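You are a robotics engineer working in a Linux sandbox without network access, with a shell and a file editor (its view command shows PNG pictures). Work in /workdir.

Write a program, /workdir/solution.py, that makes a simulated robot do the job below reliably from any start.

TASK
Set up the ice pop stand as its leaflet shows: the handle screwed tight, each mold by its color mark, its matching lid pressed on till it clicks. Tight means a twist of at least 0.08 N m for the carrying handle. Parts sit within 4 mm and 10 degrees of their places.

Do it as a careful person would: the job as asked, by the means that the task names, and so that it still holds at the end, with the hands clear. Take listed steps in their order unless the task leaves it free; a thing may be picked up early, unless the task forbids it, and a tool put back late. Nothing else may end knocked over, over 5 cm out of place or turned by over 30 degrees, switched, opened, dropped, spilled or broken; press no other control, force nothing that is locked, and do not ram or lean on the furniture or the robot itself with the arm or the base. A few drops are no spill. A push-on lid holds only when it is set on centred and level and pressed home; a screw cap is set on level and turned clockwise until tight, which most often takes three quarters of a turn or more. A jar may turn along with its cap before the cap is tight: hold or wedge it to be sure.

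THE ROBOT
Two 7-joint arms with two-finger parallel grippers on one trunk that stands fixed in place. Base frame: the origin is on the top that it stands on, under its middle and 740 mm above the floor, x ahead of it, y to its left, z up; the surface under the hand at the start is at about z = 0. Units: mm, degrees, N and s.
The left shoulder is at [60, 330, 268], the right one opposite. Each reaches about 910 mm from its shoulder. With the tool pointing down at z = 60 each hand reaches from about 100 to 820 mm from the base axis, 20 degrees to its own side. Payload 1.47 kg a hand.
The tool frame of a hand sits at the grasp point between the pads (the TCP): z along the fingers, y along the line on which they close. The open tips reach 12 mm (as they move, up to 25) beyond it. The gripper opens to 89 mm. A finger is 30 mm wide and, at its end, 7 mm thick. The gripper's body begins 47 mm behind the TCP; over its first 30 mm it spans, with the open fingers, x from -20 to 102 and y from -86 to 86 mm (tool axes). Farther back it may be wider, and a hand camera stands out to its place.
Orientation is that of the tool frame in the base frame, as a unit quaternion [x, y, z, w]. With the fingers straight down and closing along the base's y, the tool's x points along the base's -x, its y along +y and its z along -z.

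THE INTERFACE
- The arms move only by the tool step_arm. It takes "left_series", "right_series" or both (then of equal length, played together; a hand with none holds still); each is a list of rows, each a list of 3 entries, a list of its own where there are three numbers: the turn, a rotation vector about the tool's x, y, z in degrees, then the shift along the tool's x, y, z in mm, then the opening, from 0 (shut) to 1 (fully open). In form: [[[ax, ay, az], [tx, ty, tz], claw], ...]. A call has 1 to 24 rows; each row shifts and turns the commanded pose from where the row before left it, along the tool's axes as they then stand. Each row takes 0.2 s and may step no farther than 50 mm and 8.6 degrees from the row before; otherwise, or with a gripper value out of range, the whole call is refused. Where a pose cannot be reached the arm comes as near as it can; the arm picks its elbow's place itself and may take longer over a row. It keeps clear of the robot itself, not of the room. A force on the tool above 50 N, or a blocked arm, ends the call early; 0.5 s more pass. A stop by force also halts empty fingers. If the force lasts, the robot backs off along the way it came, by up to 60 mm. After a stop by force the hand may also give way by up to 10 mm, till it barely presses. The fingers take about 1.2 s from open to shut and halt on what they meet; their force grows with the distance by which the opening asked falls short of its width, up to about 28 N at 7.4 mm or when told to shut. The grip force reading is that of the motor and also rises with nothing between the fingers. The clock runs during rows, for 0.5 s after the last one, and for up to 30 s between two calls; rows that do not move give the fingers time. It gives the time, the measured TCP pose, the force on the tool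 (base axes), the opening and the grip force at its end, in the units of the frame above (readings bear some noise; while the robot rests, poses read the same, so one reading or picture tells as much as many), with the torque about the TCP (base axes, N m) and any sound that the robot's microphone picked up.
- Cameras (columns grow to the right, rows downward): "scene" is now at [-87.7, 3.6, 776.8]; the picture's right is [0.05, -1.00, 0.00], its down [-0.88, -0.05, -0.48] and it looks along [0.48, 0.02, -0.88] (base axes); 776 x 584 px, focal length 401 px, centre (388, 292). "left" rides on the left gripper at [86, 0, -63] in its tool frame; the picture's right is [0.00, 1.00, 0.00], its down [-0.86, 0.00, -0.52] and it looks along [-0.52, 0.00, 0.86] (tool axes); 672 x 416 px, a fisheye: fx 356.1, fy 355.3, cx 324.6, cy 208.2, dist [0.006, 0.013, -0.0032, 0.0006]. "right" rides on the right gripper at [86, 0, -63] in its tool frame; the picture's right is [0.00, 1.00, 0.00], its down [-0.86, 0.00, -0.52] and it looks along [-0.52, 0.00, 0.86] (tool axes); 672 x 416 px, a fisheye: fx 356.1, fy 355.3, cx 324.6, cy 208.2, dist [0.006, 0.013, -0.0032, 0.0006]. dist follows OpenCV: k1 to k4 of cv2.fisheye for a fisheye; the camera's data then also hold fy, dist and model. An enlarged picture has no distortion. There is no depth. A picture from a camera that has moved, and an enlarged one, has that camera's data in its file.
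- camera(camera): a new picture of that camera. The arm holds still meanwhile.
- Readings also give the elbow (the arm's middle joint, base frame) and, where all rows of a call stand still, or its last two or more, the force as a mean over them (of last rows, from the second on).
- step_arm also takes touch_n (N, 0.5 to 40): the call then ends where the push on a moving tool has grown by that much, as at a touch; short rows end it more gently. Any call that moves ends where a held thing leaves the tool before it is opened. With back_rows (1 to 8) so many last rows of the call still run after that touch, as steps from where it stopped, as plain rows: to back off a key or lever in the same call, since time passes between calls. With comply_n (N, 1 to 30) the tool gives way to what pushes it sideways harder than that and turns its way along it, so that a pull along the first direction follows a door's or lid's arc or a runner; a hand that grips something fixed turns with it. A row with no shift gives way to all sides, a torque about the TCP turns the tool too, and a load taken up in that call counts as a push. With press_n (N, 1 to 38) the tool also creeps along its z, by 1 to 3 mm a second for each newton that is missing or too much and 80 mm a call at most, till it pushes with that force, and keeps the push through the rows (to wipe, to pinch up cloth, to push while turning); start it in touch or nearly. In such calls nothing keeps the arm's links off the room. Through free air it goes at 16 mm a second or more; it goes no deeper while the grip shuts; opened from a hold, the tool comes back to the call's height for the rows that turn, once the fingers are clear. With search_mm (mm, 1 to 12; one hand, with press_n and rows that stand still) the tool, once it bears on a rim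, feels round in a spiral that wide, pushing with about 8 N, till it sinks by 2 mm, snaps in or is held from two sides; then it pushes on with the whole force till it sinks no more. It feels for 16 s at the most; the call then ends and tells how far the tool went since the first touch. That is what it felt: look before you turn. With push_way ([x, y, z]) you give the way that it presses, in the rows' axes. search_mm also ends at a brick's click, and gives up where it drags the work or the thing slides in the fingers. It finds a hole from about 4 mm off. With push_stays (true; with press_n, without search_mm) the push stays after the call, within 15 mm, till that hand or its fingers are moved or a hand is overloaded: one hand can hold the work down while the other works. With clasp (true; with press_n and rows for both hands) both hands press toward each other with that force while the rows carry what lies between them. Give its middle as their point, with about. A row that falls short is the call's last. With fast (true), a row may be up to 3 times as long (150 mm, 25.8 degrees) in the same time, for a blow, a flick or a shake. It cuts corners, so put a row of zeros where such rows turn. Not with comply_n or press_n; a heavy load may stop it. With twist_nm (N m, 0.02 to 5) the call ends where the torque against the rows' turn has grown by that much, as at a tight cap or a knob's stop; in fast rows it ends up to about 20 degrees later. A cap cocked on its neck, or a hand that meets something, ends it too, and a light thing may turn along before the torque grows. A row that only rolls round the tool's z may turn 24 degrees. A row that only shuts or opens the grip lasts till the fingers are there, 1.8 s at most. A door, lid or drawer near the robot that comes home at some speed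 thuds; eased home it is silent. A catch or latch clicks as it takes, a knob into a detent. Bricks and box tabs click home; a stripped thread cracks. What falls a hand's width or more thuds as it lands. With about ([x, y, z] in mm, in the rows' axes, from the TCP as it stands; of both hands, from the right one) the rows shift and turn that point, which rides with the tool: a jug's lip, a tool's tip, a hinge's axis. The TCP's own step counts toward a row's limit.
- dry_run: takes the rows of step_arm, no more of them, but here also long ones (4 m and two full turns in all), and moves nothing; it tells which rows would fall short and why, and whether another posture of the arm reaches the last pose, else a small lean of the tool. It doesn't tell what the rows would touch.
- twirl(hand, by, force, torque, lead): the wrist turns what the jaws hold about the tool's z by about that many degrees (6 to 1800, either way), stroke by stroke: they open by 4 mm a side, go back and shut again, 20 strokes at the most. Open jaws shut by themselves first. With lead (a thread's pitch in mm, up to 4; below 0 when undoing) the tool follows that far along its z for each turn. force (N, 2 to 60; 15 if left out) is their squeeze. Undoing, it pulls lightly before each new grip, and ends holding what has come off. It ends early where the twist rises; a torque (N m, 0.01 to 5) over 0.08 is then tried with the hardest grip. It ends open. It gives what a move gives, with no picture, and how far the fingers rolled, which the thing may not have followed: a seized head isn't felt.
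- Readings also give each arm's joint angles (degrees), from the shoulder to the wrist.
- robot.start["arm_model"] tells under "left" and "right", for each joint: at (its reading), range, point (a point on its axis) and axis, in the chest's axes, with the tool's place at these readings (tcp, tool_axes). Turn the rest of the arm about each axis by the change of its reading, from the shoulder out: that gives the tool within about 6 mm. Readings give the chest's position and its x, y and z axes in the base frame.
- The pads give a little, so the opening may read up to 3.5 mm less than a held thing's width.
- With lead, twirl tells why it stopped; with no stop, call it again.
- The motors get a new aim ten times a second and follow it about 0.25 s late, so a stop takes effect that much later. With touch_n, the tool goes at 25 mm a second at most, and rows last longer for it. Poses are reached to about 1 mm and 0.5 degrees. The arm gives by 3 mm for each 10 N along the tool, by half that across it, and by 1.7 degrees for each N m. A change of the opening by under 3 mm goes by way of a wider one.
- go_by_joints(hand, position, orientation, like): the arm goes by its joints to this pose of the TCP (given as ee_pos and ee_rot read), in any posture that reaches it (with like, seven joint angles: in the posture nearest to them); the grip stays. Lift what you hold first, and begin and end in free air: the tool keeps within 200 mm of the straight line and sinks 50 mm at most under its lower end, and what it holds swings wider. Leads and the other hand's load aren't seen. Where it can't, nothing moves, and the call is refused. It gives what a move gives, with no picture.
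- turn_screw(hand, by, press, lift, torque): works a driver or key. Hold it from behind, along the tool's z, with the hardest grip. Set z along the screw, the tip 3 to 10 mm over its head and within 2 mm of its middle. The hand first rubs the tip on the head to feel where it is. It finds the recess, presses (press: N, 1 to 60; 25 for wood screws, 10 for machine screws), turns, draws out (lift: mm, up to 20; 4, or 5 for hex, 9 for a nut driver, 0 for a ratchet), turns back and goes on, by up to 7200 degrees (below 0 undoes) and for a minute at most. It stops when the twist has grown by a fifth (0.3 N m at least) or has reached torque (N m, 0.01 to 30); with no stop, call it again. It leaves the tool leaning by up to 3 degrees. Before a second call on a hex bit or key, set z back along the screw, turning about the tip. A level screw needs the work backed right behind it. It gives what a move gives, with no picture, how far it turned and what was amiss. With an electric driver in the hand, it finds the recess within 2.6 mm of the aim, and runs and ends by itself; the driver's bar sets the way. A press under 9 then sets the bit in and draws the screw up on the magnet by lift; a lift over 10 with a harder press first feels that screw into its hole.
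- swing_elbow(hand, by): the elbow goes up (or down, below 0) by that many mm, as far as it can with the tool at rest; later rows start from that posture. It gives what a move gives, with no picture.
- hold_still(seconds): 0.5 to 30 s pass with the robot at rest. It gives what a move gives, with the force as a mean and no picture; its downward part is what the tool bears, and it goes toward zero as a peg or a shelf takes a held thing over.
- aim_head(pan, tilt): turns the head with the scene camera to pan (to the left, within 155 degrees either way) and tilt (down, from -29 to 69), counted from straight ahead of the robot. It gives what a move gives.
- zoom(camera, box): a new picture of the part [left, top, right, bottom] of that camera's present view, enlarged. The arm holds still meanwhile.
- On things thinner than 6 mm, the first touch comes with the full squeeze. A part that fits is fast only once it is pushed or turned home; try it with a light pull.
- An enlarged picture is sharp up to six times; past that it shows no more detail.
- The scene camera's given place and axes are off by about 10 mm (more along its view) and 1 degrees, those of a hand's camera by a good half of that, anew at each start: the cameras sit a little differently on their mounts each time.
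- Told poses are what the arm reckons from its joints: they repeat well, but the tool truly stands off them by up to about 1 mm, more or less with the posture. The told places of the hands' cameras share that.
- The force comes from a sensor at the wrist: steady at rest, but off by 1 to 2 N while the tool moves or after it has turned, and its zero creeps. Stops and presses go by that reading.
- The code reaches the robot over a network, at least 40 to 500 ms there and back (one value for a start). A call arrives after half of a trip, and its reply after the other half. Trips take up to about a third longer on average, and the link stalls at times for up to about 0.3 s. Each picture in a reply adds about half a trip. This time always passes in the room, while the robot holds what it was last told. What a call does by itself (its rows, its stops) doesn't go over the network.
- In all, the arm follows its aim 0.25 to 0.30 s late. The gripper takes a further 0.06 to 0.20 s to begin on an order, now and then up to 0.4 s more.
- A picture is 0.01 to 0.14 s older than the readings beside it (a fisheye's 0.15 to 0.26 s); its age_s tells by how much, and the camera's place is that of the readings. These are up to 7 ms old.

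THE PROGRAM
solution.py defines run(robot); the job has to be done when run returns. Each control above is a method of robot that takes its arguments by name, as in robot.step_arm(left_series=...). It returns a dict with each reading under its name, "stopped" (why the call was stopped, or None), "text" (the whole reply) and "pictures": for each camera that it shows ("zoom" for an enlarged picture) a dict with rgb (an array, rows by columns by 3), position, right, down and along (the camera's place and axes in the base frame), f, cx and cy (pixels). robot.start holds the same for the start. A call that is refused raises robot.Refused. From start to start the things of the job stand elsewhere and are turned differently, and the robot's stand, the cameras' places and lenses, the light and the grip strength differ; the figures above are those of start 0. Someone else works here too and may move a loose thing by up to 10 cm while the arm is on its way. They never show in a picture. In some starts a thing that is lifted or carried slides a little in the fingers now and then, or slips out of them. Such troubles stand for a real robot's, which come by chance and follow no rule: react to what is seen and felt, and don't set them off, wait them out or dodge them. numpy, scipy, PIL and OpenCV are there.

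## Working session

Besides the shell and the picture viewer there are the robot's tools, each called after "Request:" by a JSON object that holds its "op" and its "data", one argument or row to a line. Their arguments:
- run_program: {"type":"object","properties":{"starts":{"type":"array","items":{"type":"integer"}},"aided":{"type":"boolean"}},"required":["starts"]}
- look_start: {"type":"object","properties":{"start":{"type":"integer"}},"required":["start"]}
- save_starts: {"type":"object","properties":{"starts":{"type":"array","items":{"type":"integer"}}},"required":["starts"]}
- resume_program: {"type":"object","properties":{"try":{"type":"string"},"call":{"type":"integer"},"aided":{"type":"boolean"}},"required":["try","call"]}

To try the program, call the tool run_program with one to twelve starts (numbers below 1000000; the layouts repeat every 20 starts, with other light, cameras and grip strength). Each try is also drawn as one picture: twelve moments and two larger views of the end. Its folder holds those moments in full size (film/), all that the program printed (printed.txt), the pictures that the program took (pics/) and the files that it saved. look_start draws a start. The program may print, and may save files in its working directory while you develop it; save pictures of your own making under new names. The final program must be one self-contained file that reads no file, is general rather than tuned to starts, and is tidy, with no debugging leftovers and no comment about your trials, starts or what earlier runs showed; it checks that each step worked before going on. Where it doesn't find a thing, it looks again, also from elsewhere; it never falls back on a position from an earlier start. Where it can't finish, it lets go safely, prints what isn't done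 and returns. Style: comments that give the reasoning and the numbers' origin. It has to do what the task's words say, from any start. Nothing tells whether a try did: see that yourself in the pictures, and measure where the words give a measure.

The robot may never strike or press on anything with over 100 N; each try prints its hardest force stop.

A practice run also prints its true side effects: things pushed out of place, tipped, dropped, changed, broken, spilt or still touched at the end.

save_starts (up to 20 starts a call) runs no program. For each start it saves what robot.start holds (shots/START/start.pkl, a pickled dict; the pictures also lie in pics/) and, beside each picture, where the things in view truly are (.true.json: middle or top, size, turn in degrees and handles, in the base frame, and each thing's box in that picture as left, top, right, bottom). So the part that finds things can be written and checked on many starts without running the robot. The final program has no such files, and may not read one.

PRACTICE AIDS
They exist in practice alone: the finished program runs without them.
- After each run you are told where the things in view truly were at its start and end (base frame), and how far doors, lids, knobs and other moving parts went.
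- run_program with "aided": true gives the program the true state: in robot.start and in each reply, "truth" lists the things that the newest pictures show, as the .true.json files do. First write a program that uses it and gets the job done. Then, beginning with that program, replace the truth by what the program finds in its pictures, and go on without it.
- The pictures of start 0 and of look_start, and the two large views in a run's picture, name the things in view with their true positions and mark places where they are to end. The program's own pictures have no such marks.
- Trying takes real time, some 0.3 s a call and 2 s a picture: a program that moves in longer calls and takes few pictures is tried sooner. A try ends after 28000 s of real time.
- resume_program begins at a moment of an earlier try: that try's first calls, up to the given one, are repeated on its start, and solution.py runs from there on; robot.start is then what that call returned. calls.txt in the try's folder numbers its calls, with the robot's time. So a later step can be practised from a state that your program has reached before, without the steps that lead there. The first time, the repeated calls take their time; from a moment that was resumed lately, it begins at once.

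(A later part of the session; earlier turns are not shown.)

```bash
cd /workdir; cat src/70_plan.py
```

```text
# ---------------------------------------------------------------------------
# Choosing grasps
# ---------------------------------------------------------------------------

# Heights along a part: where the pads' middle goes when it is taken by its top end, to be fitted,
# or from the side, which leaves that end free for the other hand.
END_HOLD = {"mold": -6.0, "lid": 29.0, "handle": 137.0}
END_WIDTH = {"mold": 46.0, "lid": 22.0, "handle": 32.0}
SIDE_HOLD = {"mold": -55.0, "lid": -30.0, "handle": 70.0}
SIDE_WIDTH = {"mold": (42.0, 22.0), "lid": (11.0, 3.0), "handle": (12.0, 12.0)}     # along y, along x
# The way into the seat as (outward from the handle, up). It begins above the fitted parts, and a
# lid's plate, which would graze the knob, keeps outward till it is below it.
WAY_IN = {"mold": ((4, 100), (4, 60), (0, SLOT_DEPTH + 10), (0, 3)),
          "lid": ((5, 117), (5, STICK_LENGTH + 8), (3, STICK_LENGTH - 4), (0, 30), (0, 0)),
          "handle": ((0, 70), (0, STUD_HEIGHT + 8), (0, 0))}
AIR = 14.0      # the fingers come this much wider than a part,
WIDE = 18.0     # or this much, to a part in the other hand,
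LOOSE = 7.0     # and let go this much wider: fitted molds are only 20 mm apart
BEST_FIT = 9.0  # the merit of a fitting with 6 mm of room all round and a good view


class Grasp:
    """The tool's pose in a part's frame, the width between the pads, and how little it is liked.
    Its style is "end", "side" or "rough"."""

    def __init__(self, tool, width, cost, style):
        self.tool, self.hold = tool, inverse(tool)
        self.width, self.cost, self.style = width, cost, style
        self.opening = width + (LOOSE if style == "rough" else AIR)


def end_grasps(kind):
    """From the top end. A hand that leans toward its camera keeps its body off the handle, 32 mm
    from the slots, and sees the part better; other leans are for where the arm can't do that."""
    choices = {"handle": itertools.product(range(0, 360, 45), (0,), (0,)),
               "mold": itertools.product((0, 180), (15, 20, 8, 3, -15, -22), (0, 5)),
               "lid": itertools.product((0, 180), (12, 20, 5, 0, -15, -22), (0,))}[kind]
    return [Grasp(shift(z=END_HOLD[kind] + higher) @ pointing_down(yaw, lean) @ shift(z=-PAD_MIDDLE),
                  END_WIDTH[kind], min(0.25 * abs(lean - 14), 4) + 0.2 * higher, "end")
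            for yaw, lean, higher in choices]


def side_grasps(part, floor=-np.inf):
    """From the side; leaning or rolled, they can get by a neighbour."""
    grasps = []
    for side, yaw, lean, roll in itertools.product(range(0, 360, 90), (0, 180), (0, 15, -15, 30, -30, 50, -50),
                                                   (0, 8, -8, 14, -14)):
        width = SIDE_WIDTH[part.kind][side // 90 % 2]
        tool = (shift(z=SIDE_HOLD[part.kind]) @ turn(z=side) @ turn(y=90) @ turn(x=roll) @ pointing_down(yaw, lean)
                @ shift(z=8 - fingertip(width)))
        # The tips reach 8 mm past the axis, or as far as the floor lets them.
        tips = min(lowest(part.pose @ tool @ hand_boxes(opening)[:2]) for opening in (width, width + AIR))
        back = max(0.0, floor + 2.5 - tips) / max(0.5, -(part.pose @ tool)[2, 2])
        if back < 10:
            # With the camera on the side of the top end, it sees the other hand come.
            cost = 0.1 * abs(lean) + 0.25 * abs(roll) + (yaw == 180) + (width < SIDE_WIDTH[part.kind][0])
            grasps.append(Grasp(tool @ shift(z=-back), width, cost, "side"))
    return grasps


def skin(part):
    """Points all over a part's sides, in its own frame, 3 mm apart along it."""
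    rings = [points.reshape(-1, RING, 3) for points in part.shape]
    return np.concatenate([np.linspace(a, b, 2 + int(abs(a[0, 2] - b[0, 2]) / 3)).reshape(-1, 3)
                           for levels in rings for a, b in zip(levels, levels[1:])])


def rough_grasps(part, firm):
    """Anywhere along a part and from any side: only good for getting it out of a tight place.
    A firm one has the part's widest place well inside the pads; others may squeeze it out."""
    grasps, body = [], skin(part)
    for along, side, yaw, lean, roll in itertools.product(
            np.linspace(body[:, 2].min(), body[:, 2].max(), 9), range(0, 360, 90), (0, 180),
            range(-90, 90, 15), (0, 12, -12) if firm else (0, 12, -12, 24, -24)):
        tool = shift(z=along) @ turn(z=side) @ turn(y=90) @ turn(x=roll) @ pointing_down(yaw, lean)
        slant = angle_between((part.pose @ tool)[:3, 2], (0, 0, -1))
        x, y, z = carry(inverse(tool), body).T
        for bite in (26, 18, 13 if firm else 10) if slant < 65 else ():
            tips = z[np.abs(x) < 16].min() + bite
            inner, outer = y[(np.abs(x) < 10) & (z < tips - 8)], y[(np.abs(x) < 17) & (z < tips + 5 * firm)]
            if len(inner) and np.ptp(inner) > np.ptp(outer) - (2 if firm else 20):
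                cost = abs(roll) / 6 + slant / 25 + abs(along - MIDDLES[part.kind]) / 20 + 60 / bite
                middle = shift(0, (outer.min() + outer.max()) / 2, tips - fingertip(np.ptp(outer)))
                grasps.append(Grasp(tool @ middle, np.ptp(outer), cost, "rough"))
    return grasps


def room_between(given, width, grasp):
    """The room between a hand that holds a part and then leaves, and one that comes to a grasp."""
    going = [given @ shift(z=-back) @ hand_boxes(width + air) for back, air in ((0, 0), (0, AIR), (30, AIR))]
    return gap(going, [grasp.tool @ shift(z=-back) @ hand_boxes(grasp.width + air)
                       for back, air in ((50, WIDE), (25, WIDE), (0, WIDE), (0, 0))])


def steepest(tool):
    """The most upright direction along the pads' faces, which is the way to come to a part."""
    way = (0, 0, 1) - tool[2, 1] * tool[:3, 1]
    return way / np.linalg.norm(way)


class Planner(Survey):
    """Picks, among many grasps and poses, those with room round them that the arms can reach."""

    def __init__(self, robot):
        super().__init__(robot)
        self.misses = []    # of each pick or drag that went wrong: where the part's middle was, and the tool's goal

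    def outward(self, part):
        return self.stand.pose[:3, 0] * self.seats.get(part.colour, (0,))[0]

    def way_in(self, part, hold, yaw):
        """The tool's poses on the way into the seat."""
        last = self.seat(part) @ turn(z=yaw) @ inverse(hold)
        return [shift(*(out * self.outward(part) + (0, 0, up))) @ last for out, up in WAY_IN[part.kind]]

    def room_on(self, way, part, hold):
        """The least gap round a hand and its part on the way into the seat, and as it lets go."""
        return self.hand_room([way[0]] + stepped(way[0], way[1:], 10), END_WIDTH[part.kind] + LOOSE,
                              [part, self.base_of(part), self.stand], hold @ part.solid, STAND_TOP)

    def plan_fit(self, arm, part, hold):
        """The best turn of a held part in its seat: (merit, yaw), or None if it is not held for that."""
        pads = carry(inverse(hold), (0, 0, PAD_MIDDLE)) - (0, 0, END_HOLD[part.kind])
        if angle_between(hold[:3, 2], (0, 0, -1)) > 40 or np.abs(pads).max() > 15:
            return None
        options = []
        for yaw in (range(0, 360, 45) if part.kind == "handle" else (0, 180)):
            way = self.way_in(part, hold, yaw)
            room = self.room_on(way, part, hold)
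            # From the outer side the camera sees the seat past the handle and the other row.
            facing = way[-1][:3, 0] @ (self.stand.pose[:3, 0] if part.kind == "handle" else self.outward(part))
            options.append((min(room, 6) + 3 * (abs(facing) if part.kind == "handle" else facing), room, yaw, way))
        for merit, room, yaw, way in sorted(options, key=lambda option: -option[0]):
            track = room > 1.5 and self.reach(arm, way)
            if track:   # how near the robot lets its arms come is known only roughly
                return merit - max(0.0, 30 - self.elbow_room(arm, track, self.other(arm).rest_joints)) / 4, yaw
        return None

    def fittings(self, arm, part):
        """The grasps by the top end with which an arm can fit a part: (merit, grasp), the best first."""
        found = [(self.plan_fit(arm, part, grasp.hold), grasp) for grasp in end_grasps(part.kind)]
        return sorted(((fit[0], grasp) for fit, grasp in found if fit), key=lambda option: -option[0])

    def missed(self, tool):
        """How often it has gone wrong with the tool about there."""
        return sum(distance(tool, goal) < 15 and angle_between(tool[:3, 2], goal[:3, 2]) < 14 for _, goal in self.misses)

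    def pick_options(self, part, grasps, floor, least=1.0):
        """Grasps with room to come to them, for each hand: (merit, arm, grasp, way down), the best first."""
        options = []
        for grasp in grasps:
            tool = part.pose @ grasp.tool
            if self.hand_room([tool], grasp.opening, [part], floor=floor) < least:
                continue
            for up in (steepest(tool), -tool[:3, 2])[:1 + (grasp.style == "rough")]:
                poses = [shift(*(up * height)) @ tool for height in range(90, -1, -15)]
                room = min(self.hand_room(poses, opening, [part], floor=floor)
                           for opening in (grasp.opening, grasp.width))
                if room > least:
                    merit = min(room, 9) - grasp.cost + 20 * (grasp.style == "end") - 6 * self.missed(tool)
                    options += [(merit + 0.02 * arm.sign * tool[1, 3], arm, grasp, poses) for arm in self.arms]
                    break
        return sorted(options, key=lambda option: -option[0])

    def plan_pick(self, part):
        """The hand, grasp and way down to take a part with: by its top end if that leads to the seat,
        else by its side, so that the other hand can take that end. None if it is boxed in."""
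        fittings = {arm: self.fittings(arm, part) for arm in self.arms}
        if not any(fittings.values()):
            raise Trouble(f"there is no room to fit the {part.name}")
        floor = carry(part.pose, np.concatenate(part.shape))[:, 2].min()
        lifted = np.array([shift(z=up) @ part.pose for up in range(15, 90, 15)])[:, None] @ part.solid
        grasps = end_grasps(part.kind) + (side_grasps(part, floor) if gap(lifted, self.things([part])) > -3 else [])
        grasps = [grasp for grasp in grasps if angle_between((part.pose @ grasp.tool)[:3, 2], (0, 0, -1)) < 50]
        best, plan = -np.inf, None
        for merit, arm, grasp, poses in self.pick_options(part, grasps, floor):
            if best >= merit + BEST_FIT:
                break
            if grasp.style == "end":
                onward = (more for more, end in fittings[arm] if np.allclose(end.tool, grasp.tool))
            else:
                onward = (more for more, end in fittings[self.other(arm)] if room_between(grasp.tool, grasp.width, end) > 7)
            merit += next(onward, -np.inf)
            if merit > best and self.reach(arm, poses) and self.rehearse(arm, poses):
                best, plan = merit, (arm, grasp, poses)
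        return plan

    def plan_rough_pick(self, part, firm):
        """The same, with any grasp that lifts the part out. If it need not be firm, the hand may
        also graze the boxes round the other things, which are on the large side."""
        floor = min(lowest(part.pose @ part.solid), BOARD_TOP) + 1
        for _, arm, grasp, poses in self.pick_options(part, rough_grasps(part, firm), floor, 1.0 if firm else -0.9):
            if gap(np.array(poses)[:, None] @ hand_boxes(grasp.opening)[2:], part.pose @ part.solid) > 0:
                if self.reach(arm, poses) and self.rehearse(arm, poses):
                    return arm, grasp, poses
        return None

    def openness(self, part, solid):
        """How good a place is for a part's boxes: free all round, on the boards short of their rails,
        and with room for a hand between it and the robot."""
        spot, rack = solid[0, :2, 3], self.rack[:2, 3]
        astray = np.linalg.norm(spot - np.clip(spot, rack + (-170, -270), rack + (-70, 270)))
        cramped = max(0.0, 240 - cdist([spot], POSTS).min())
        return gap(solid, self.things([part]) + self.backdrop, enough=30.0) - (astray + cramped) / 5

    def plan_drag(self, part):
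        """The hand and its way to slide a lying part into the open, with shut fingers pressed on its back."""
        points, solid, things = carry(part.pose, skin(part)), part.pose @ part.solid, self.things([part])
        things += self.boards if points[:, 2].min() < BOARD_TOP / 2 else []
        if np.ptp(points[:, 2]) > 70:
            return None     # it would only be knocked over
        options = []
        for yaw, length in itertools.product(range(0, 360, 20), (40, 75, 110)):
            slide = shift(*(length * turn(z=yaw)[:3, 0]))
            if gap(np.array(stepped(np.eye(4), [slide], 8))[:, None] @ solid, things) > min(gap(solid, things), 0) - 2:
                # It follows best when it is held by its middle, or else by the end that goes ahead.
                for along in (0, 22 * np.sign(part.pose[:3, 2] @ slide[:3, 3])):
                    x, y, _ = part.middle() + along * part.pose[:3, 2]
                    spot = x, y, points[np.linalg.norm(points[:, :2] - (x, y), axis=1) < 14, 2].max()
                    repeats = sum(np.linalg.norm((goal[:3, 3] - carry(slide, spot))[:2]) < 30 for _, goal in self.misses)
                    merit = self.openness(part, slide @ solid) - length / 15 - abs(along) / 4 - 20 * repeats
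                    options.append((merit, spot, slide))
        for _, spot, slide in sorted(options, key=lambda option: -option[0])[:24]:
            for arm, lean, yaw in itertools.product(sorted(self.arms, key=lambda arm: -arm.sign * spot[1]),
                                                    (0, 20, -20, 40, -40), range(0, 360, 30)):
                tool = shift(*spot) @ pointing_down(yaw, lean) @ shift(-16 * np.sign(lean), 0, -fingertip(0))
                way = [shift(z=80) @ tool, tool, slide @ tool, shift(z=80) @ slide @ tool]
                if (self.hand_room(stepped(way[0], way, 12), 0, [part], floor=0) > 3
                        and self.reach(arm, way) and self.rehearse(arm, way)):
                    return arm, None, way
        return None

    def plans(self, part):
        """Ways to get at a part, each (arm, grasp, way) or None, from the usual one to the last resort."""
        yield from [self.plan_pick(part)] * 2
        yield self.plan_rough_pick(part, firm=True)
        yield self.plan_drag(part)
        yield self.plan_rough_pick(part, firm=False)

    def ways_out(self, arm):
        """Ways to lift a held part from among other things, those first that graze least."""
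        part, options = arm.load, []
        things = self.things([part])
        # What it seems to pass through has a hole there, about half way down a lid's stick. In that
        # it can swing upright and then leave along its own length.
        whole = [thing for thing in things if gap(part.pose @ part.solid, thing) > -2]
        hole, hinge = carry(part.pose, (0, 0, -STICK_LENGTH / 2)), np.cross(part.pose[:3, 2], (0, 0, 1))
        swung = [nudge(arm.pose, np.append((0, 0, 0), swing * hinge), hole) for swing in (0, 15, 30, 45)]
        draws = [(first, (first @ arm.hold)[:3, 2], whole) for first in swung[:1 if len(whole) == len(things) else 4]]
        draws += [(arm.pose, axis, things) for axis in (*np.eye(3)[:2], arm.pose[:3, 2])]
        for (first, axis, in_the_way), length in itertools.product(draws, (0, 15, -15, 30, -30, 45, -45, 70, -70)):
            corners = [shift(z=2) @ first] + [shift(*(length * axis)) @ shift(z=up) @ first for up in (2, 110)]
            legs = (stepped(arm.pose, corners[:2], 5), in_the_way), (stepped(corners[1], corners[2:], 5), things)
            if (length * axis[2] > -2 and (length or in_the_way is whole) and arm.can_go(corners)
                    and self.hand_room(legs[0][0] + legs[1][0], arm.width, [part], floor=0) > -1):
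                grazing = sum(1 - gap(pose @ arm.hold @ part.solid, solids, enough=1.0)
                              for poses, solids in legs for pose in poses)
                options.append((grazing + (abs(length) + misturn(arm.pose, first)) / 15, corners))
        return [corners for _, corners in sorted(options, key=lambda option: option[0])]

    def plan_rest(self, arm):
        """The way down to where a held part can be left: where it came from, or else on free ground,
        in one of its ways to rest or just as it is held."""
        part, poses = arm.load, []
        spots = sorted(grid(25, 125, 350) + (300, 0, BOARD_TOP), key=lambda spot: abs(spot[1] - 200 * arm.sign) / 20
                       - self.openness(part, np.array([shift(*spot) @ box((-50, 50), (-50, 50), (0, 80))])))
        for spot in spots[:4]:
            poses += [resting(part, spot, way, yaw) for way in RESTING[part.kind] for yaw in range(0, 360, 45)]
        for spot, lean, yaw in itertools.product(spots[:2], (0, 30, -30), range(0, 360, 90)):
            held = pointing_down(yaw, lean) @ arm.hold
            poses.append(shift(*spot) @ shift(z=-lowest(held @ part.solid)) @ held)
        for pose in ([] if part.home is None else [part.home]) + poses:
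            for spin in range(0, 360, 180 if part.colour else 30):
                way = [shift(z=up) @ pose @ turn(z=spin) @ inverse(arm.hold) for up in (90, 45, 0)]
                if (angle_between(way[0][:3, 2], (0, 0, -1)) < 55
                        and self.hand_room(way, arm.width + LOOSE, [part], floor=BOARD_TOP - 3) > 0
                        and self.reach(arm, way)):
                    return way
        raise Trouble(f"there is no room to set the {part.name} down")

    def plan_hold(self, helper, way):
        """The tool's pose on the stand to hold it down, leaning away from the hand that turns the handle."""
        working = self.reach(self.other(helper), way)[-1]
        swept = np.array([way[-1] @ turn(z=roll) for roll in range(0, 360, 15)])[:, None] @ hand_boxes(48)
        options = []
        for end, yaw, lean in itertools.product((1, -1), range(-50, 51, 10), (50, 45, 55)):
            # The camera is on the upper, inner side; the tips' outer corner touches.
            place = shift(0, 80 * end) @ turn(z=90 * end + yaw) @ pointing_down(0, -lean) @ shift(16, 0, -fingertip(0))
            poses = [shift(z=up) @ self.stand.pose @ place for up in (70, 40, 0)]
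            room = min(self.hand_room(poses, 0, [self.stand, self.handle], floor=0), gap(poses[-1] @ hand_boxes(0), swept))
            if room > 3:
                options.append((min(room, 12) - 0.1 * abs(yaw) + 0.05 * helper.sign * poses[0][1, 3], place, poses))
        for _, place, poses in sorted(options, key=lambda option: -option[0]):
            track = self.reach(helper, poses)
            if track and self.arm_room(helper, poses[-1:], track[-1:], way[-1], working) > 3:
                return place
        raise Trouble("there is no room to hold the stand")

    def plan_carry(self):
        """The hand and grasp to carry the stand by its handle, and a step away from the robot; or None.
        After 40 mm, it still counts as being in its place."""
        things, solid = self.things(self.assembly()) + self.boards, self.stand.pose @ self.stand.solid
        steps = [shift(*(40 * turn(z=yaw)[:3, 0])) for yaw in (0, 20, -20, 40, -40)]
        steps.sort(key=lambda step: -gap(step @ solid, things, enough=15.0))
        for step, arm, grasp in itertools.product(steps, self.arms, end_grasps("handle")):
            tool = self.handle.pose @ grasp.tool
            way = [shift(z=70) @ tool, tool, step @ tool, shift(z=70) @ step @ tool]
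            if (gap(step @ solid, things) > 2 and self.hand_room(way, grasp.opening, self.assembly()) > 3
                    and self.reach(arm, way)):
                return arm, grasp, step
        return None

    def plan_handover(self, giver):
        """Where a part changes hands: the giver's pose, and the taker's grasp.

        That is by the top end. If the giver has that end but the part has slid, it is taken by
        the side, to be given back.
        """
        part, taker = giver.load, self.other(giver)
        given, options = inverse(giver.hold), []
        by_the_side = [(-BEST_FIT, grasp) for grasp in side_grasps(part) if grasp.cost < 2]
        for merit, grasp in self.fittings(taker, part) + by_the_side:
            room = room_between(given, giver.width, grasp)
            if room > 3:
                options.append((merit + min(room, 10) / 2 - grasp.cost, grasp))
        # Low and well out to one side, where a part that falls lands on open ground; but farther
        # than 250 mm across, the other arm is too stretched to work.
        sides = [np.clip(self.rack[1, 3] + side * giver.sign, -250, 250) for side in (240, 200, 130)]
        places = sorted(itertools.product((330, 290), set(sides), (150, 200, 250, 300), (0, 25, -25), (0, 15, -15)),
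                        key=lambda p: -p[0] / 100 - giver.sign * p[1] / 50 + p[2] / 50 + abs(p[3]) / 10 + abs(p[4]) / 12)
        for _, grasp in sorted(options, key=lambda option: -option[0]):
            # The hands come from above like the arms of a V, each from its own side.
            up, across = -given[:3, 2] - grasp.tool[:3, 2], (grasp.tool[:3, 2] - given[:3, 2]) * giver.sign
            frame = shift(*part.middle(np.eye(4)))
            frame[:3, :3] = np.transpose([v / np.linalg.norm(v) for v in (np.cross(across, up), across, up)])
            for *spot, yaw, tip in places:
                pose = shift(*spot) @ turn(z=yaw) @ turn(x=tip) @ inverse(frame)
                gives = [pose @ given @ shift(z=-back) for back in (0, 60)]
                takes = [pose @ grasp.tool @ shift(z=-back) for back in (60, 0)]
                if self.hand_room(gives + takes, 60, [part]) < 20:
                    continue
                giving, taking = self.reach(giver, gives), self.reach(taker, takes)
                if (giving and taking and all(map(taker.at_ease, taking))
                        and self.arm_room(taker, takes[:1], taking[:1], gives[0], giving[0]) > 10):
                    return gives[0], grasp
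        raise Trouble(f"there is no room to pass the {part.name} over")
```

```bash
cd /workdir; cat src/80_job.py
```

```text
# ---------------------------------------------------------------------------
# The job
# ---------------------------------------------------------------------------

ATTEMPTS = 14           # at one part
SEARCHES = 2            # of the whole table, before a part is given up as lost
FAULTS = Trouble, ValueError, cv2.error     # a picture that can't be worked on is a trouble like any other
NEAREST_STAND = 193.0   # any nearer, there is no room for a hand between the inner slots and the head's pole
DRAG_FORCE = 5.0        # N: well over the 1 to 2 N by which the force reading is off
THREAD_PITCH = 1.25     # the stud is an M8
TWIST = 0.15            # N m: about twice what counts as tight


class Job(Planner):

    # -- Taking parts

    def fetch(self, part):
        """Take a part up; gives the arm that holds it. If it is boxed in, or each miss calls for
        something new, it is first lifted or dragged out."""
        plans = itertools.cycle(filter(None, self.plans(part)))
        misses = sum(np.linalg.norm(middle - part.middle()) < 30 for middle, _ in self.misses)
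        plan = next(itertools.islice(plans, misses, None), None)
        if not plan:
            part.hint, part.pose = part.pose, None
            raise Trouble(f"there is no room to take the {part.name}")
        arm, grasp, way = plan
        self.misses.append((part.middle(), way[-1]))    # till it is up, or somewhere else
        self.retire(self.other(arm))
        if not grasp:
            self.drag(part, arm, way)
        else:
            self.pick(part, arm, grasp, way)
            if grasp.style != "rough":
                return arm
            part.home = None
            self.put_back(arm)
        raise Trouble(f"the {part.name} had to be moved into the open first")

    def drag(self, part, arm, way):
        self.grip(arm, 0.0)
        self.travel(arm, *way)
        if 3 < self.feel(arm, shift(z=-10) @ way[1], force=3.0) < 20:
            self.play(arm, stepped(arm.pose, [level_with(way[2], arm.pose)], 4), press_n=DRAG_FORCE,
                      push_way=(arm.pose[:3, :3].T @ (0, 0, -1)).tolist())
        part.hint, part.pose = way[2] @ inverse(way[1]) @ part.pose, None
        self.move(arm, shift(z=80) @ arm.pose)

    def pick(self, part, arm, grasp, way):
        up = (way[0] - way[-1])[:3, 3] / distance(way[0], way[-1])
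        self.grip(arm, grasp.opening)
        self.travel(arm, shift(*(85 * up)) @ way[-1], way[-1])
        # Look from above and once more from just over it: someone may have moved it meanwhile.
        part.home = part.pose
        for heights in ((42,), (36, 0)):
            view = self.look(arm, corners_of(part, 20))
            seen = self.sight(part, [view], (3, 3, 0.7, 0.1, 0.1, 3), LIKELY if grasp.style == "rough" else FAIR)
            if not seen or distance(part.pose, part.home) > 6:
                part.hint, part.pose = part.pose if seen else None, None
                raise Trouble(f"the {part.name} is no longer where it was")
            goal = part.pose @ grasp.tool
            short = self.feel(arm, *[shift(*(height * up)) @ goal for height in heights])
            if short > 5:
                break
        if short > 5 or not self.take(arm, part, grasp) or not self.lift(arm, grasp):
            part.hint, part.pose = part.pose, None
            self.move(arm, shift(*(60 * up)) @ arm.pose)
            raise Trouble(f"the fingers did not get the {part.name} up")
        self.misses = []

    def take(self, arm, part, grasp):
        """Shut the fingers on a part, which centres it; if its width is wrong, open them again."""
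        opening = arm.opening
        self.grip(arm, 0.0)
        # In a rough grasp the part may turn its narrow way.
        narrowest = 1.5 if grasp.style == "rough" else max(grasp.width - 4.5, grasp.width / 2)
        if not narrowest < arm.width < grasp.width + 4.5:
            self.grip(arm, opening)
            return False
        hold = inverse(arm.pose) @ part.pose
        arm.load, arm.hold, arm.held_width = part, shift(y=-(hold @ grasp.tool)[1, 3]) @ hold, arm.width
        return True

    def lift(self, arm, grasp):
        """Lift what has been taken; from a tight place by feel, and if it won't come, let go."""
        if grasp.style == "side" or grasp.style == "end" and arm.load.pose[2, 2] > 0.99:
            self.move(arm, shift(z=90) @ arm.pose)
            return True
        start = arm.pose
        for corners in self.ways_out(arm)[:4]:
            if self.feel(arm, *corners, force=10.0) < 4:
                return True
            self.feel(arm, start, force=10.0)
        arm.load = None
        self.grip(arm, grasp.opening)
        return False

    def hand_over(self, giver):
        part, taker = giver.load, self.other(giver)
        place, grasp = self.plan_handover(giver)
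        self.travel(giver, place, place @ shift(z=-60))
        self.grip(taker, grasp.width + WIDE)
        self.travel(taker, part.pose @ grasp.tool @ shift(z=-60), part.pose @ grasp.tool)
        self.sight_load(giver, [self.look(giver), self.look(taker)])
        goal = part.pose @ grasp.tool
        way = [goal @ shift(z=-back) for back in (50, 25, 0)]
        if gap(np.array(way)[:, None] @ hand_boxes(taker.width), giver.hand()) < 1.5 or not taker.can_go(way):
            raise Trouble(f"the {part.name} has slid in the {giver.side} hand")
        short = self.feel(taker, *way)
        try:
            self.check_load(giver)
            if short > 5 or not self.take(taker, part, grasp):
                raise Trouble(f"the fingers did not get round the {part.name}")
        except Trouble:
            self.move(taker, taker.pose @ shift(z=-60))
            raise
        giver.load = None
        self.grip(giver, giver.width + AIR)
        self.move(giver, giver.pose @ shift(z=-60))
        self.retire(giver)
        self.check_load(taker)
        return taker

    def settle(self, arm, goal, sideways):
        """Lower a held part the last bit by feel; if it lands on an edge, try all round that, most of
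        all sideways. Tells whether it came down to within 3 mm, or clicked."""
        clicks = self.clicks
        for off, across in ((0, 0), (-2.5, 0), (2.5, 0), (0, -1.5), (0, 1.5), (-5, 0), (5, 0)):
            aim = shift(*(off * sideways + across * np.cross((0, 0, 1), sideways))) @ goal
            self.feel(arm, shift(z=3) @ arm.pose, shift(z=10) @ aim, shift(z=-5) @ aim, force=5.0, stride=2.0)
            if (arm.pose - goal)[2, 3] < 3 or self.clicks > clicks:
                return True
        return False

    def put_back(self, arm):
        """Set a held part down by feel. It may tip over then, so it has to be found anew."""
        part = arm.load
        try:
            way = self.plan_rest(arm)
            self.retire(self.other(arm))
            self.travel(arm, *way)
        except Trouble:
            if not arm.load:
                raise
            way = [level_with(arm.pose, shift(z=20))]   # with no way to a better place, straight down
        if self.feel(arm, shift(z=10) @ way[-1]) < 4:
            self.settle(arm, way[-1], way[-1][:3, 0] * (1, 1, 0))
        arm.load, part.hint, part.pose = None, part.pose, None
        self.grip(arm, arm.width + AIR)
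        self.move(arm, shift(z=90) @ arm.pose)

    def bring(self, arm, way):
        """Carry a part to its way in. Any large turn is made first, beside the stand and the rack."""
        x, y, z = arm.pose[:3, 3]
        if abs(y - self.rack[1, 3]) < 130:
            y = self.rack[1, 3] + 200 * arm.sign
        stops = [pose.copy() for pose in (arm.pose, way[0])]
        for stop in stops:
            stop[:3, 3] = np.clip(x, 260, max(300, self.rack[0, 3] - 100)), y, max(z, way[0][2, 3] - 30)
        for stop, onward in zip(stops, ((), way)) if misturn(*stops) > 25 else ():
            try:
                poses = self.route(arm, stop, onward)
            except Trouble:
                break
            if distance(arm.pose, stop) > 10 or misturn(arm.pose, stop) > 10:
                if arm.at_ease(arm.follow(poses, arm.joints, spare=0.0)[-1]):
                    self.play(arm, poses)
        self.travel(arm, *way)

    # -- Fitting them

    def line_up(self, arm, yaw):
        """Look at the seat and the held part in one picture; gives the way in as it then is."""
        part = arm.load
        # A mold's own hand sees it nearly end on, where its gloss mirrors what is behind it.
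        views = self.side_view(self.other(arm), part) if part.kind == "mold" else []
        view = self.look(arm)
        if not self.sight(self.stand, [view], FLAT):
            raise Trouble("the stand is not where it was")
        self.sight_load(arm, views + [view])
        if part.kind == "lid" and not self.sight(self.base_of(part), [view], (1.5, 1.5, 0.1, 0.3, 0.3, 2), LIKELY):
            raise Trouble(f"the {part.colour} mold is not seen in its slot")
        way = self.way_in(part, arm.hold, yaw)
        if self.room_on(way, part, arm.hold) < 0.5 or not arm.can_go(way[1:]):
            raise Trouble(f"the {part.name} has slid in the {arm.side} hand")
        return way

    def back_out(self, arm, part, up):
        """Straight up out of the seat, then outward past the handle's knob."""
        self.move(arm, shift(z=30) @ arm.pose, shift(*(6 * self.outward(part) + (0, 0, up))) @ arm.pose)

    def let_go(self, arm):
        """Leave a part in its seat, and look whether it sits there."""
        part, arm.load = arm.load, None
        self.grip(arm, arm.width + LOOSE)
        self.back_out(arm, part, 70)
        part.fitted = self.in_place(part, [self.look(arm)])
        if not part.fitted:
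            raise Trouble(f"the {part.name} is not seen in its place")

    def seat_mold(self, arm, yaw):
        mold, way = arm.load, self.line_up(arm, yaw)
        self.ease(arm, *way[:-1])
        entered = self.settle(arm, shift(z=SLOT_DEPTH - 11) @ way[-1], self.outward(mold))
        # Only from deep in its slot does a mold drop home rather than topple.
        if not entered or self.feel(arm, level_with(arm.pose, way[-1]), force=8.0) > 6:
            raise Trouble(f"the {mold.name} stuck on its way into the slot")
        self.let_go(arm)

    def press_lid(self, arm, yaw):
        lid, clicks = arm.load, self.clicks
        # One look, from up high: lower down, the stick's tip is lost against a mold of its colour.
        way = self.line_up(arm, yaw)
        self.ease(arm, *way[:-1])
        if self.settle(arm, way[-1], self.outward(lid)):
            # A lid that is set on right clicks under a light touch; at 30 N its tab slides in the fingers.
            for force in (10, 16, 22):
                if self.clicks == clicks:
                    self.feel(arm, shift(z=-8) @ arm.pose, force=force, stride=2.0)
        if self.clicks == clicks:
            raise Trouble(f"the {lid.name} did not click")
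        self.let_go(arm)

    def hold_stand(self, helper, way):
        """Press on one end of the stand with shut fingers, clear of the other hand's way in."""
        place = self.plan_hold(helper, way)
        self.grip(helper, 0.0)
        self.travel(helper, shift(z=70) @ self.stand.pose @ place, self.stand.pose @ place)
        if not self.sight(self.stand, [self.look(helper)], FLAT):
            raise Trouble("the stand is not where it was")
        self.ease(helper, shift(z=10) @ self.stand.pose @ place)
        if not 2 < self.feel(helper, shift(z=-8) @ self.stand.pose @ place, force=3.0, stride=2.0) < 13:
            raise Trouble("the fingers did not meet the stand")
        self.call("step_arm", **{f"{helper.side}_series": [[[0, 0, 0], [0, 0, 0], 0.0]] * 4}, press_n=10,
                  push_stays=True, push_way=(helper.pose[:3, :3].T @ (0, 0, -1)).tolist())

    def stud_views(self):
        """The stud and what is just over it, enlarged, from both hands."""
        near = carry(self.stand.pose, grid(1, 1, 1, 1) * (22, 22, 30) + (0, 0, 25))
        views = [self.look(arm, near) for arm in self.arms]
        for view in views:
            self.pin_to_stand(view)
        return views

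    def set_on_stud(self, arm, yaw):
        """Lower the socket over the stud; tells whether it went on.

        It has under 1 mm of play, which is about how well a move lands, so this may take a few
        goes. Once on, it sinks 7 mm to where the thread begins.
        """
        handle = arm.load
        self.ease(arm, self.line_up(arm, yaw)[1])
        for go in range(8):
            self.sight_load(arm, self.stud_views())
            way = self.way_in(handle, arm.hold, yaw)
            if distance(arm.pose, way[1]) < 0.6 + 0.3 * go or go == 7:
                self.feel(arm, level_with(arm.pose, way[2]), force=3.0, stride=2.0)
                if (handle.pose - self.stand.pose)[2, 3] < STUD_HEIGHT - 4:
                    return True
            if go < 7:
                self.move(arm, way[1])
        return False

    def on_stud(self):
        """Whether the handle stands on the stud, where it may have caught the thread."""
        pose = inverse(self.stand.pose) @ self.handle.pose
        return np.hypot(*pose[:2, 3]) < 6 and pose[2, 3] < STUD_HEIGHT - 3 and pose[2, 2] > 0.98

    def hand_for_knob(self):
        """The arm, its fingers opened, that can best turn the handle as it stands on the stud."""
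        options = [(merit, arm, grasp) for arm in self.arms for merit, grasp in self.fittings(arm, self.handle)]
        if not options:
            raise Trouble("there is no room to turn the handle")
        _, arm, grasp = max(options, key=lambda option: option[0])
        arm.hold = grasp.hold
        self.grip(arm, grasp.opening)
        return arm

    def screw_handle(self, arm, yaw):
        handle, held = self.handle, bool(arm.load)
        on = not held or self.set_on_stud(arm, yaw)
        # The wrist turns about the tool's axis. If the handle has slid off that, and the stud
        # holds it up, take it anew.
        square = self.stand.pose @ pointing_down(heading(arm.pose) - heading(self.stand.pose))
        square = shift(z=END_HOLD["handle"] + PAD_MIDDLE + 4) @ square
        slid = np.linalg.norm((square - arm.pose)[:2, 3]) > 2 or misturn(square, arm.pose) > 2
        if slid and not on:
            raise Trouble("the handle did not go onto the stud")
        arm.load, handle.pose = None, self.seat(handle)
        if slid or not held:
            self.grip(arm, END_WIDTH["handle"] + AIR)
            self.ease(arm, square)
        for _ in range(4):      # it takes three turns
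            stop = self.call("twirl", hand=arm.side, by=720, torque=TWIST, lead=THREAD_PITCH)["stopped"] or ""
            if "torque" in stop:
                break
        arm.opening = arm.width
        # The stand gives way a little to the last twist.
        self.sight(self.stand, [self.look(each) for each in self.arms], FLAT)
        handle.pose = self.seat(handle)
        seen = self.sight(handle, self.stud_views(), (0.5, 0.5, 2, 0.5, 0.5, 0.1))
        if "torque" in stop and seen and distance(handle.pose, self.stand.pose) < 2.5:
            handle.pose, handle.fitted = self.seat(handle), True
            self.back_out(arm, handle, 70)
            return
        if stop:    # it has stuck above its seat
            self.call("twirl", hand=arm.side, by=-1440, lead=-THREAD_PITCH)
            self.grip(arm, END_WIDTH["handle"] + AIR)
        raise Trouble("the handle did not screw home")

    def carry_stand(self, arm, grasp, step):
        """Carry the stand a little way out, just clear of the table."""
        self.retire(self.other(arm))
        self.grip(arm, grasp.opening)
        self.travel(arm, shift(z=70) @ self.handle.pose @ grasp.tool, self.handle.pose @ grasp.tool)
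        if not self.sight(self.stand, [self.look(arm)], FLAT):
            raise Trouble("the stand is not where it was")
        goal = self.handle.pose @ grasp.tool
        if self.feel(arm, shift(z=40) @ goal, goal) < 4:
            self.grip(arm, 0.0)
            if arm.width > grasp.width - 4.5:
                self.feel(arm, shift(z=4) @ goal, shift(z=4) @ step @ goal, step @ goal, force=10.0)
                self.shift_stand(shift(*(arm.pose - goal)[:2, 3]))
            self.grip(arm, grasp.opening)
        self.move(arm, shift(z=70) @ arm.pose)
        raise Trouble("the stand was too near to the robot to work on")

    # -- The whole

    def fit(self, part):
        """One attempt at a part, from wherever it is now."""
        arm = next((arm for arm in self.arms if arm.load is part), None)
        if not arm:
            plan = self.handle.fitted and self.stand.pose[0, 3] < NEAREST_STAND and self.plan_carry()
            if plan:
                self.carry_stand(*plan)
            if part.pose is None:
                self.hunt(part)
            arm = self.hand_for_knob() if part is self.handle and self.on_stud() else self.fetch(part)
        for handovers in range(3):
            fitting = self.plan_fit(arm, part, arm.hold)
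            if fitting or handovers == 2:
                break
            arm = self.hand_over(arm)
        if not fitting:
            raise Trouble(f"there is no room to fit the {part.name}")
        yaw, helper = fitting[1], self.other(arm)
        try:
            if part is self.handle:
                self.hold_stand(helper, self.way_in(part, arm.hold, yaw))
            self.bring(arm, self.way_in(part, arm.hold, yaw))
            {"handle": self.screw_handle, "mold": self.seat_mold, "lid": self.press_lid}[part.kind](arm, yaw)
        except Trouble:
            if arm.pose[2, 3] < 230:
                self.back_out(arm, part, 90)
            raise
        finally:
            if helper.pose[2, 3] < 100:
                self.move(helper, shift(z=70) @ helper.pose)

    def persist(self, part):
        """Attempts at a part, with a look round after each trouble."""
        self.barred = []
        failures = 0    # with the present grip; after three it is given up for a new one
        for _ in range(ATTEMPTS):
            try:
                if failures >= 3:
                    self.empty_hands()
                    failures = 0
                if self.in_doubt:
                    self.look_round()
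                self.fit(part)
                return
            except FAULTS as fault:
                print(f"Trouble: {fault}.")
                self.in_doubt = True
                failures = failures + 1 if any(arm.load for arm in self.arms) else 0
                if part.searches == SEARCHES:
                    break
        self.empty_hands()

    def empty_hands(self):
        for arm in self.arms:
            if arm.load:
                self.put_back(arm)

    def assemble(self):
        """The handle, the molds and the lids, in the leaflet's order."""
        for part in self.parts[1:]:
            if not part.fitted and (part.kind != "lid" or self.base_of(part).fitted):
                self.persist(part)

    def inspect(self):
        """A last look at the whole. A lid in its place shows that its mold is in its own."""
        self.look_round()
        scene = self.look(None, corners_of(self.handle, 100, self.stand.pose))
        for part in self.parts[1:]:
            if part.fitted and not (part.kind == "mold" and self.lids[part.colour].fitted):
                part.fitted = self.in_place(part, [scene])

    def stand_down(self):
        self.empty_hands()
        for arm in self.arms:
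            self.retire(arm)


def tried(step, times):
    """Do a step till it ends without a fault, so many times at most; tells whether it did."""
    for _ in range(times):
        try:
            step()
            return True
        except FAULTS as fault:
            print(f"Trouble: {fault}.")
    return False


def run(robot):
    job = Job(robot)
    if tried(job.survey, 4) and tried(job.assemble, 1):
        tried(job.inspect, 2)
    tried(job.stand_down, 3)
    left = [part.name for part in job.parts[1:] if not part.fitted]
    print("Not done: " + ", ".join(left) if left else "All parts are fitted.")
```

```bash
cd /workdir/dev; cat k7.py; cat k5.py; cat ed.py; cat build.sh; cat t_survey.py; cat full.py; cat spy.py
```

```text
from k3 import *
class Gate(Finder):
    def contrast(self, view, pose, offsets, step):
        total, count = super().contrast(view, pose, offsets, step)
        middle = sample(view.likeness(None, self.blur), view.project(carry(pose,(0,0,130)) + offsets)[None])[0]
        return np.array([total * (middle.min(1) > np.maximum(0.8 * middle.max(1), DARK)), count])
for i,o in enumerate(T):
    if i%2!=int(sys.argv[1]) or 'views' not in o or 'rack' not in o['ckpt']['extra']: continue
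    V=views(o); s=S(o); t=[t for t in V[-1].truth if t['name']=='carrying handle'][0]['centre']; row=[]
    spots = [spot for spot in s.ground(WORK_AREA, 28.0).reshape(-1, 3) if gap(shift(*spot) @ s.handle.solid, s.backdrop) > 0]
    for shape,blur in ((s.handle.shape,3),(s.handle.shape[2:],3),(s.handle.shape[2:]+[piece(2,(80,12,12),(117,12,12))],3)):
        F=Gate(V[-1:],shape,None,o['way']); F.blur=blur
        found=F.search([shift(*p) for p in spots],grid(2,14,14),3.); C=distinct(found,12); sc=[next(a for a,q in found if q is p) for p in C]
        k=[j for j,p in enumerate(C) if np.hypot(*(p[:2,3]-t[:2]))<8]
        row.append(f"{k[0]} {sc[k[0]]:.2f}/{sc[0 if k[0] else 1]:.2f}" if k else 'none')
    print(o['run'],' | '.join(row),flush=True)
from k3 import *
for i,o in enumerate(T):
    if i%2!=int(sys.argv[1]): continue
    v=view(dict(views=[o['first']]),0); s=S.__new__(S); t0=time.time(); g=lambda n:[t for t in v.truth if t['name']==n]
    s.stand=Part('stand','any'); s.lids={}; s.parts=[]
    try:
        p=s.find_stand(v); t1=time.time(); s.find_rack([v]); r=np.mean([t['centre'] for t in g('stick lid')],0)
        txt=f"{o['run']} stand {(p[:3,3]-g('pop stand')[0]['centre'])[:2].round()} {(heading(p)-g('pop stand')[0]['yaw'])%180-90:.0f} rack {(s.rack[:3,3]-r)[:2].round()} {t1-t0:.0f}s {time.time()-t1:.0f}s"
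    except Trouble as e: txt=f"{o['run']} {e}"
    if 'views' in o and 'rack' in o['ckpt']['extra']:
        V=views(o); s=S(o); s.find_handle(V); t=[t for t in V[-1].truth if t['name']=='carrying handle'][0]['centre']
        txt+=f" handle {None if s.handle.pose is None else (s.handle.pose[:2,3]-t[:2]).round()}"
    print(txt,flush=True)
def sub(path, old, new, n=1):
    path='/workdir/src/'+path if not path.startswith('/') else path
    s=open(path).read(); assert s.count(old)>=1, (path, old); assert n!=1 or s.count(old)==1,(path,old,s.count(old)); open(path,'w').write(s.replace(old,new))
def between(path, a, b, new):
    "replace from the start of a up to (not including) b"
    path='/workdir/src/'+path; s=open(path).read(); assert s.count(a)==1,(a,s.count(a)); i=s.index(a); j=s.index(b,i+1) if b else len(s); open(path,'w').write(s[:i]+new+s[j:])
#!/bin/bash
cd /workdir; cat src/*.py "$@" > solution.py; cat src/*.py > dev/sol.py; python3 -m py_compile solution.py

# ---- dev: second-try survey; then the handle with a forced trouble after the first turns
_survey = Survey.survey
def _survey2(self):
    self.surveys = 1
    _survey(self)
    print('poses', [(p.name, None if p.pose is None else p.middle().round().tolist()) for p in self.parts[:8]])
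Survey.survey = _survey2
_call = Rig.call
ONCE = [1]
def _call2(self, control, **k):
    if control == 'twirl' and ONCE:
        ONCE.pop(); k['by'] = 360; r = _call(self, control, **k); arm = [a for a in self.arms if a.side == k['hand']][0]; arm.opening = arm.width
        raise Trouble('forced')
    return _call(self, control, **k)
Rig.call = _call2
NEAREST_STAND = 999
_carry = Job.carry_stand
def _carry2(self, arm, grasp, step):
    global NEAREST_STAND
    NEAREST_STAND = 0
    _carry(self, arm, grasp, step)
Job.carry_stand = _carry2
import inspect as _i
_shift = shift
_plan = Planner.plan_carry
def _plan2(self):
    # toward the robot, as there is no room the other way
    things, solid = self.things(self.assembly()) + self.boards, self.stand.pose @ self.stand.solid
    step = shift(-40)
    for arm, grasp in itertools.product(self.arms, end_grasps("handle")):
        tool = self.handle.pose @ grasp.tool
        way = [shift(z=70) @ tool, tool, step @ tool, shift(z=70) @ step @ tool]
        if self.hand_room(way, grasp.opening, self.assembly()) > 3 and self.reach(arm, way): return arm, grasp, step
Planner.plan_carry = _plan2
def _assemble(self):
    self.persist(self.handle); self.persist(self.molds['yellow'])
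Job.assemble = _assemble
trace(Job, 'fetch', 'pick', 'drag', 'hand_over', 'seat_mold', 'press_lid', 'screw_handle', 'hold_stand', 'hunt', 'put_back', 'look_round', 'locate', 'inspect')
run = spied(run)


# ---- dev wrapper -----------------------------------------------------------
import resource, pickle, time, functools, traceback
np.set_printoptions(precision=1, suppress=True, linewidth=220)
SPY = dict(views=[], truth=None, t=0, calls=0, n=0)
def _truth_update(tr):
    if not tr: return
    old = SPY.setdefault('tr', [])
    SPY['truth'] = tr
def _wrap(cls, name, after=None, before=None):
    f = getattr(cls, name)
    @functools.wraps(f)
    def g(*a, **k):
        if before: before(*a, **k)
        r = f(*a, **k)
        if after: after(r, *a, **k)
        return r
    setattr(cls, name, g)
class SpyRobot:
    def __init__(s, robot):
        s._r = robot; s.start = robot.start; s.Refused = robot.Refused; _truth_update(robot.start.get('truth'))
    def __getattr__(s, name):
        f = getattr(s._r, name)
        def g(**k):
            SPY['calls'] += 1
            r = f(**k); SPY['t'] = r.get('t', SPY['t'])
            if name == 'dry_run':
                if 'short' in r['text'] or not SPY.get('dry'): print(f"   [{SPY['calls']} t{SPY['t']:.0f}] dry {r['text'][:170]}")
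                SPY['dry'] = 1
                return r
            if r.get('pictures'): _truth_update(r.get('truth'))
            extra = [l for l in r['text'].split('\n') if not any(l.startswith(p) for p in ('stops so far', 't:', 'left_', 'right_', 'chest', 'head pan', 'left joints', 'right joints', 'stopped'))] if name not in ('camera', 'zoom') else []
            if r['stopped'] or extra:
                h = k.get('hand') or ('left' if 'left_series' in k else 'right')
                print(f"   [{SPY['calls']} t{SPY['t']:.0f}] {name} {h} {np.array(r[h+'_ee_pos'])} F{np.array(r[h+'_wrist_force'])} w{r[h+'_grip_width']} {(r['stopped'] or '').replace('the force on the tool changed by as much as was asked','TOUCH').split('; the commanded')[0][:150]} {' | '.join(extra)[:200]}")
            return r
        return g
def _after_take(view, cam, *a, **k):
    view.index = len(SPY['views']); view.cam = cam.name; view.truth = SPY['truth']
    p = {k: v for k, v in view.picture.items() if k != 'rgb'}
    SPY['views'].append(dict(p=p, jpg=cv2.imencode('.jpg', view.picture['rgb'], [1, 97, cv2.IMWRITE_JPEG_SAMPLING_FACTOR, cv2.IMWRITE_JPEG_SAMPLING_FACTOR_444])[1], cam=cam.name, mount=view.mount, white=cam.white, error=cam.error, hands=view.hands, truth=SPY['truth'], call=SPY['calls']))
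_wrap(Camera, 'take', _after_take)
def _kind(shape):
    return next((k for k, v in SHAPES.items() if v is shape), 'slots' if shape is SLOTS else 'rack')
def _vs_truth(kind, pose, truth):
    names = dict(stand='pop stand', mold='pop mold', lid='stick lid', handle='carrying handle')
    if not truth or kind not in names: return ''
    c = carry(pose, (0, 0, dict(stand=-12.5, mold=-42.5, lid=-9, handle=71.5)[kind]))
    ts = [t for t in truth if t['name'] == names[kind]]
    if not ts: return ''
    t = min(ts, key=lambda t: np.linalg.norm(c - t['centre']))
    return f"err{c - t['centre']} tilt {angle_between(pose[:3, 2], (0, 0, 1)):.0f}/{t['tilt']}"
DEPTH = [0]
def _log_fit(name):
    f = getattr(Finder, name)
    def g(self, *a, **k):
        DEPTH[0] += 1; t0 = time.process_time()
        try: r = f(self, *a, **k)
        finally: DEPTH[0] -= 1
        if not DEPTH[0]:
            kind = _kind(self.shape); v = self.views[-1]
            SPY.setdefault('fits', []).append(dict(kind=kind, colour=self.colour, views=[x.index for x in self.views], pose=r[1], support=r[0], way=self.in_the_way, args=a, kw=k, fn=name, origins=[(x.origin, x.axes) for x in self.views]))
            print(f"   fit{len(SPY['fits'])-1} {kind} {self.colour} v{v.index}({v.cam[0]}{len(self.views)}) s{r[0]:.2f} {r[1][:3, 3]} h{heading(r[1]):.0f} {_vs_truth(kind, r[1], v.truth)} {time.process_time()-t0:.1f}s")
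        return r
    setattr(Finder, name, g)
_log_fit('fit'); _log_fit('best')
def checkpoint(job):
    SPY.setdefault('ckpt', {})[SPY['calls']] = dict(parts=[(p.pose, p.fitted, p.home) for p in job.parts], fixtures=job.fixtures, seats=job.seats,
        cams={k: (c.white, c.error) for k, c in job.cameras.items()}, extra={k: v for k, v in vars(job).items() if k in ('rack',)},
        arms=[(a.opening, job.parts.index(a.load) if a.load else None, a.hold) for a in job.arms])
def restore(robot, state, call):
    robot.start['pictures'] = {h: robot.camera(camera=h)['pictures'][h] for h in ('left', 'right')}
    job = Job(robot)
    for p, s in zip(job.parts, state['parts']): p.pose, p.fitted, p.home = s[0], s[1], s[-1]
    job.fixtures, job.seats = state['fixtures'], state['seats']; vars(job).update(state['extra']); job.place_rack(job.rack); job.backdrop = [job.rack @ LEAFLET, job.rack @ WALL]; job.boards = [job.rack @ b for b in BOARDS]
    for k, (w, e) in state['cams'].items(): job.cameras[k].white, job.cameras[k].error = w, e
    for a, (o, l, h) in zip(job.arms, state['arms']): a.opening, a.load, a.hold, a.held_width = o, job.parts[l] if l is not None else None, h, a.width
    SPY['calls'] += call
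    return job
def trace(cls, *names):
    for name in names:
        def before(self, *a, _n=name, **k):
            print(f"[{SPY['calls']} t{SPY['t']:.0f}] {_n}", *[getattr(x, 'side', None) or getattr(x, 'name', '') or getattr(x, 'style', '') for x in a])
            if _n in ('fetch', 'hand_over', 'hunt', 'look_round', 'hold_stand'): checkpoint(self)
        if hasattr(cls, name): _wrap(cls, name, before=before)
_cal = calibrate
def calibrate(*a):
    r = _cal(*a); print('   calibrate', r[0][:3], (r[0][3:]).round(2).tolist(), r[1][:3, 3], f'h{heading(r[1]):.1f} slack {r[2]:.1f}'); return r
def spied(f):
    def run(robot):
        t0 = time.time()
        try: f(SpyRobot(robot))
        except Exception: print('\n'.join(l[:160] for l in traceback.format_exc().split('\n') if l.strip(' ^~'))[-900:])
        finally:
            pickle.dump(dict(views=SPY['views'], fits=SPY.get('fits'), ckpt=SPY.get('ckpt')), open('spy.pkl', 'wb'))
            print(f"END calls {SPY['calls']} views {len(SPY['views'])} t {SPY['t']:.0f} cpu {time.process_time():.0f} real {time.time()-t0:.0f} rss {resource.getrusage(0).ru_maxrss//1024}")
    return run
```

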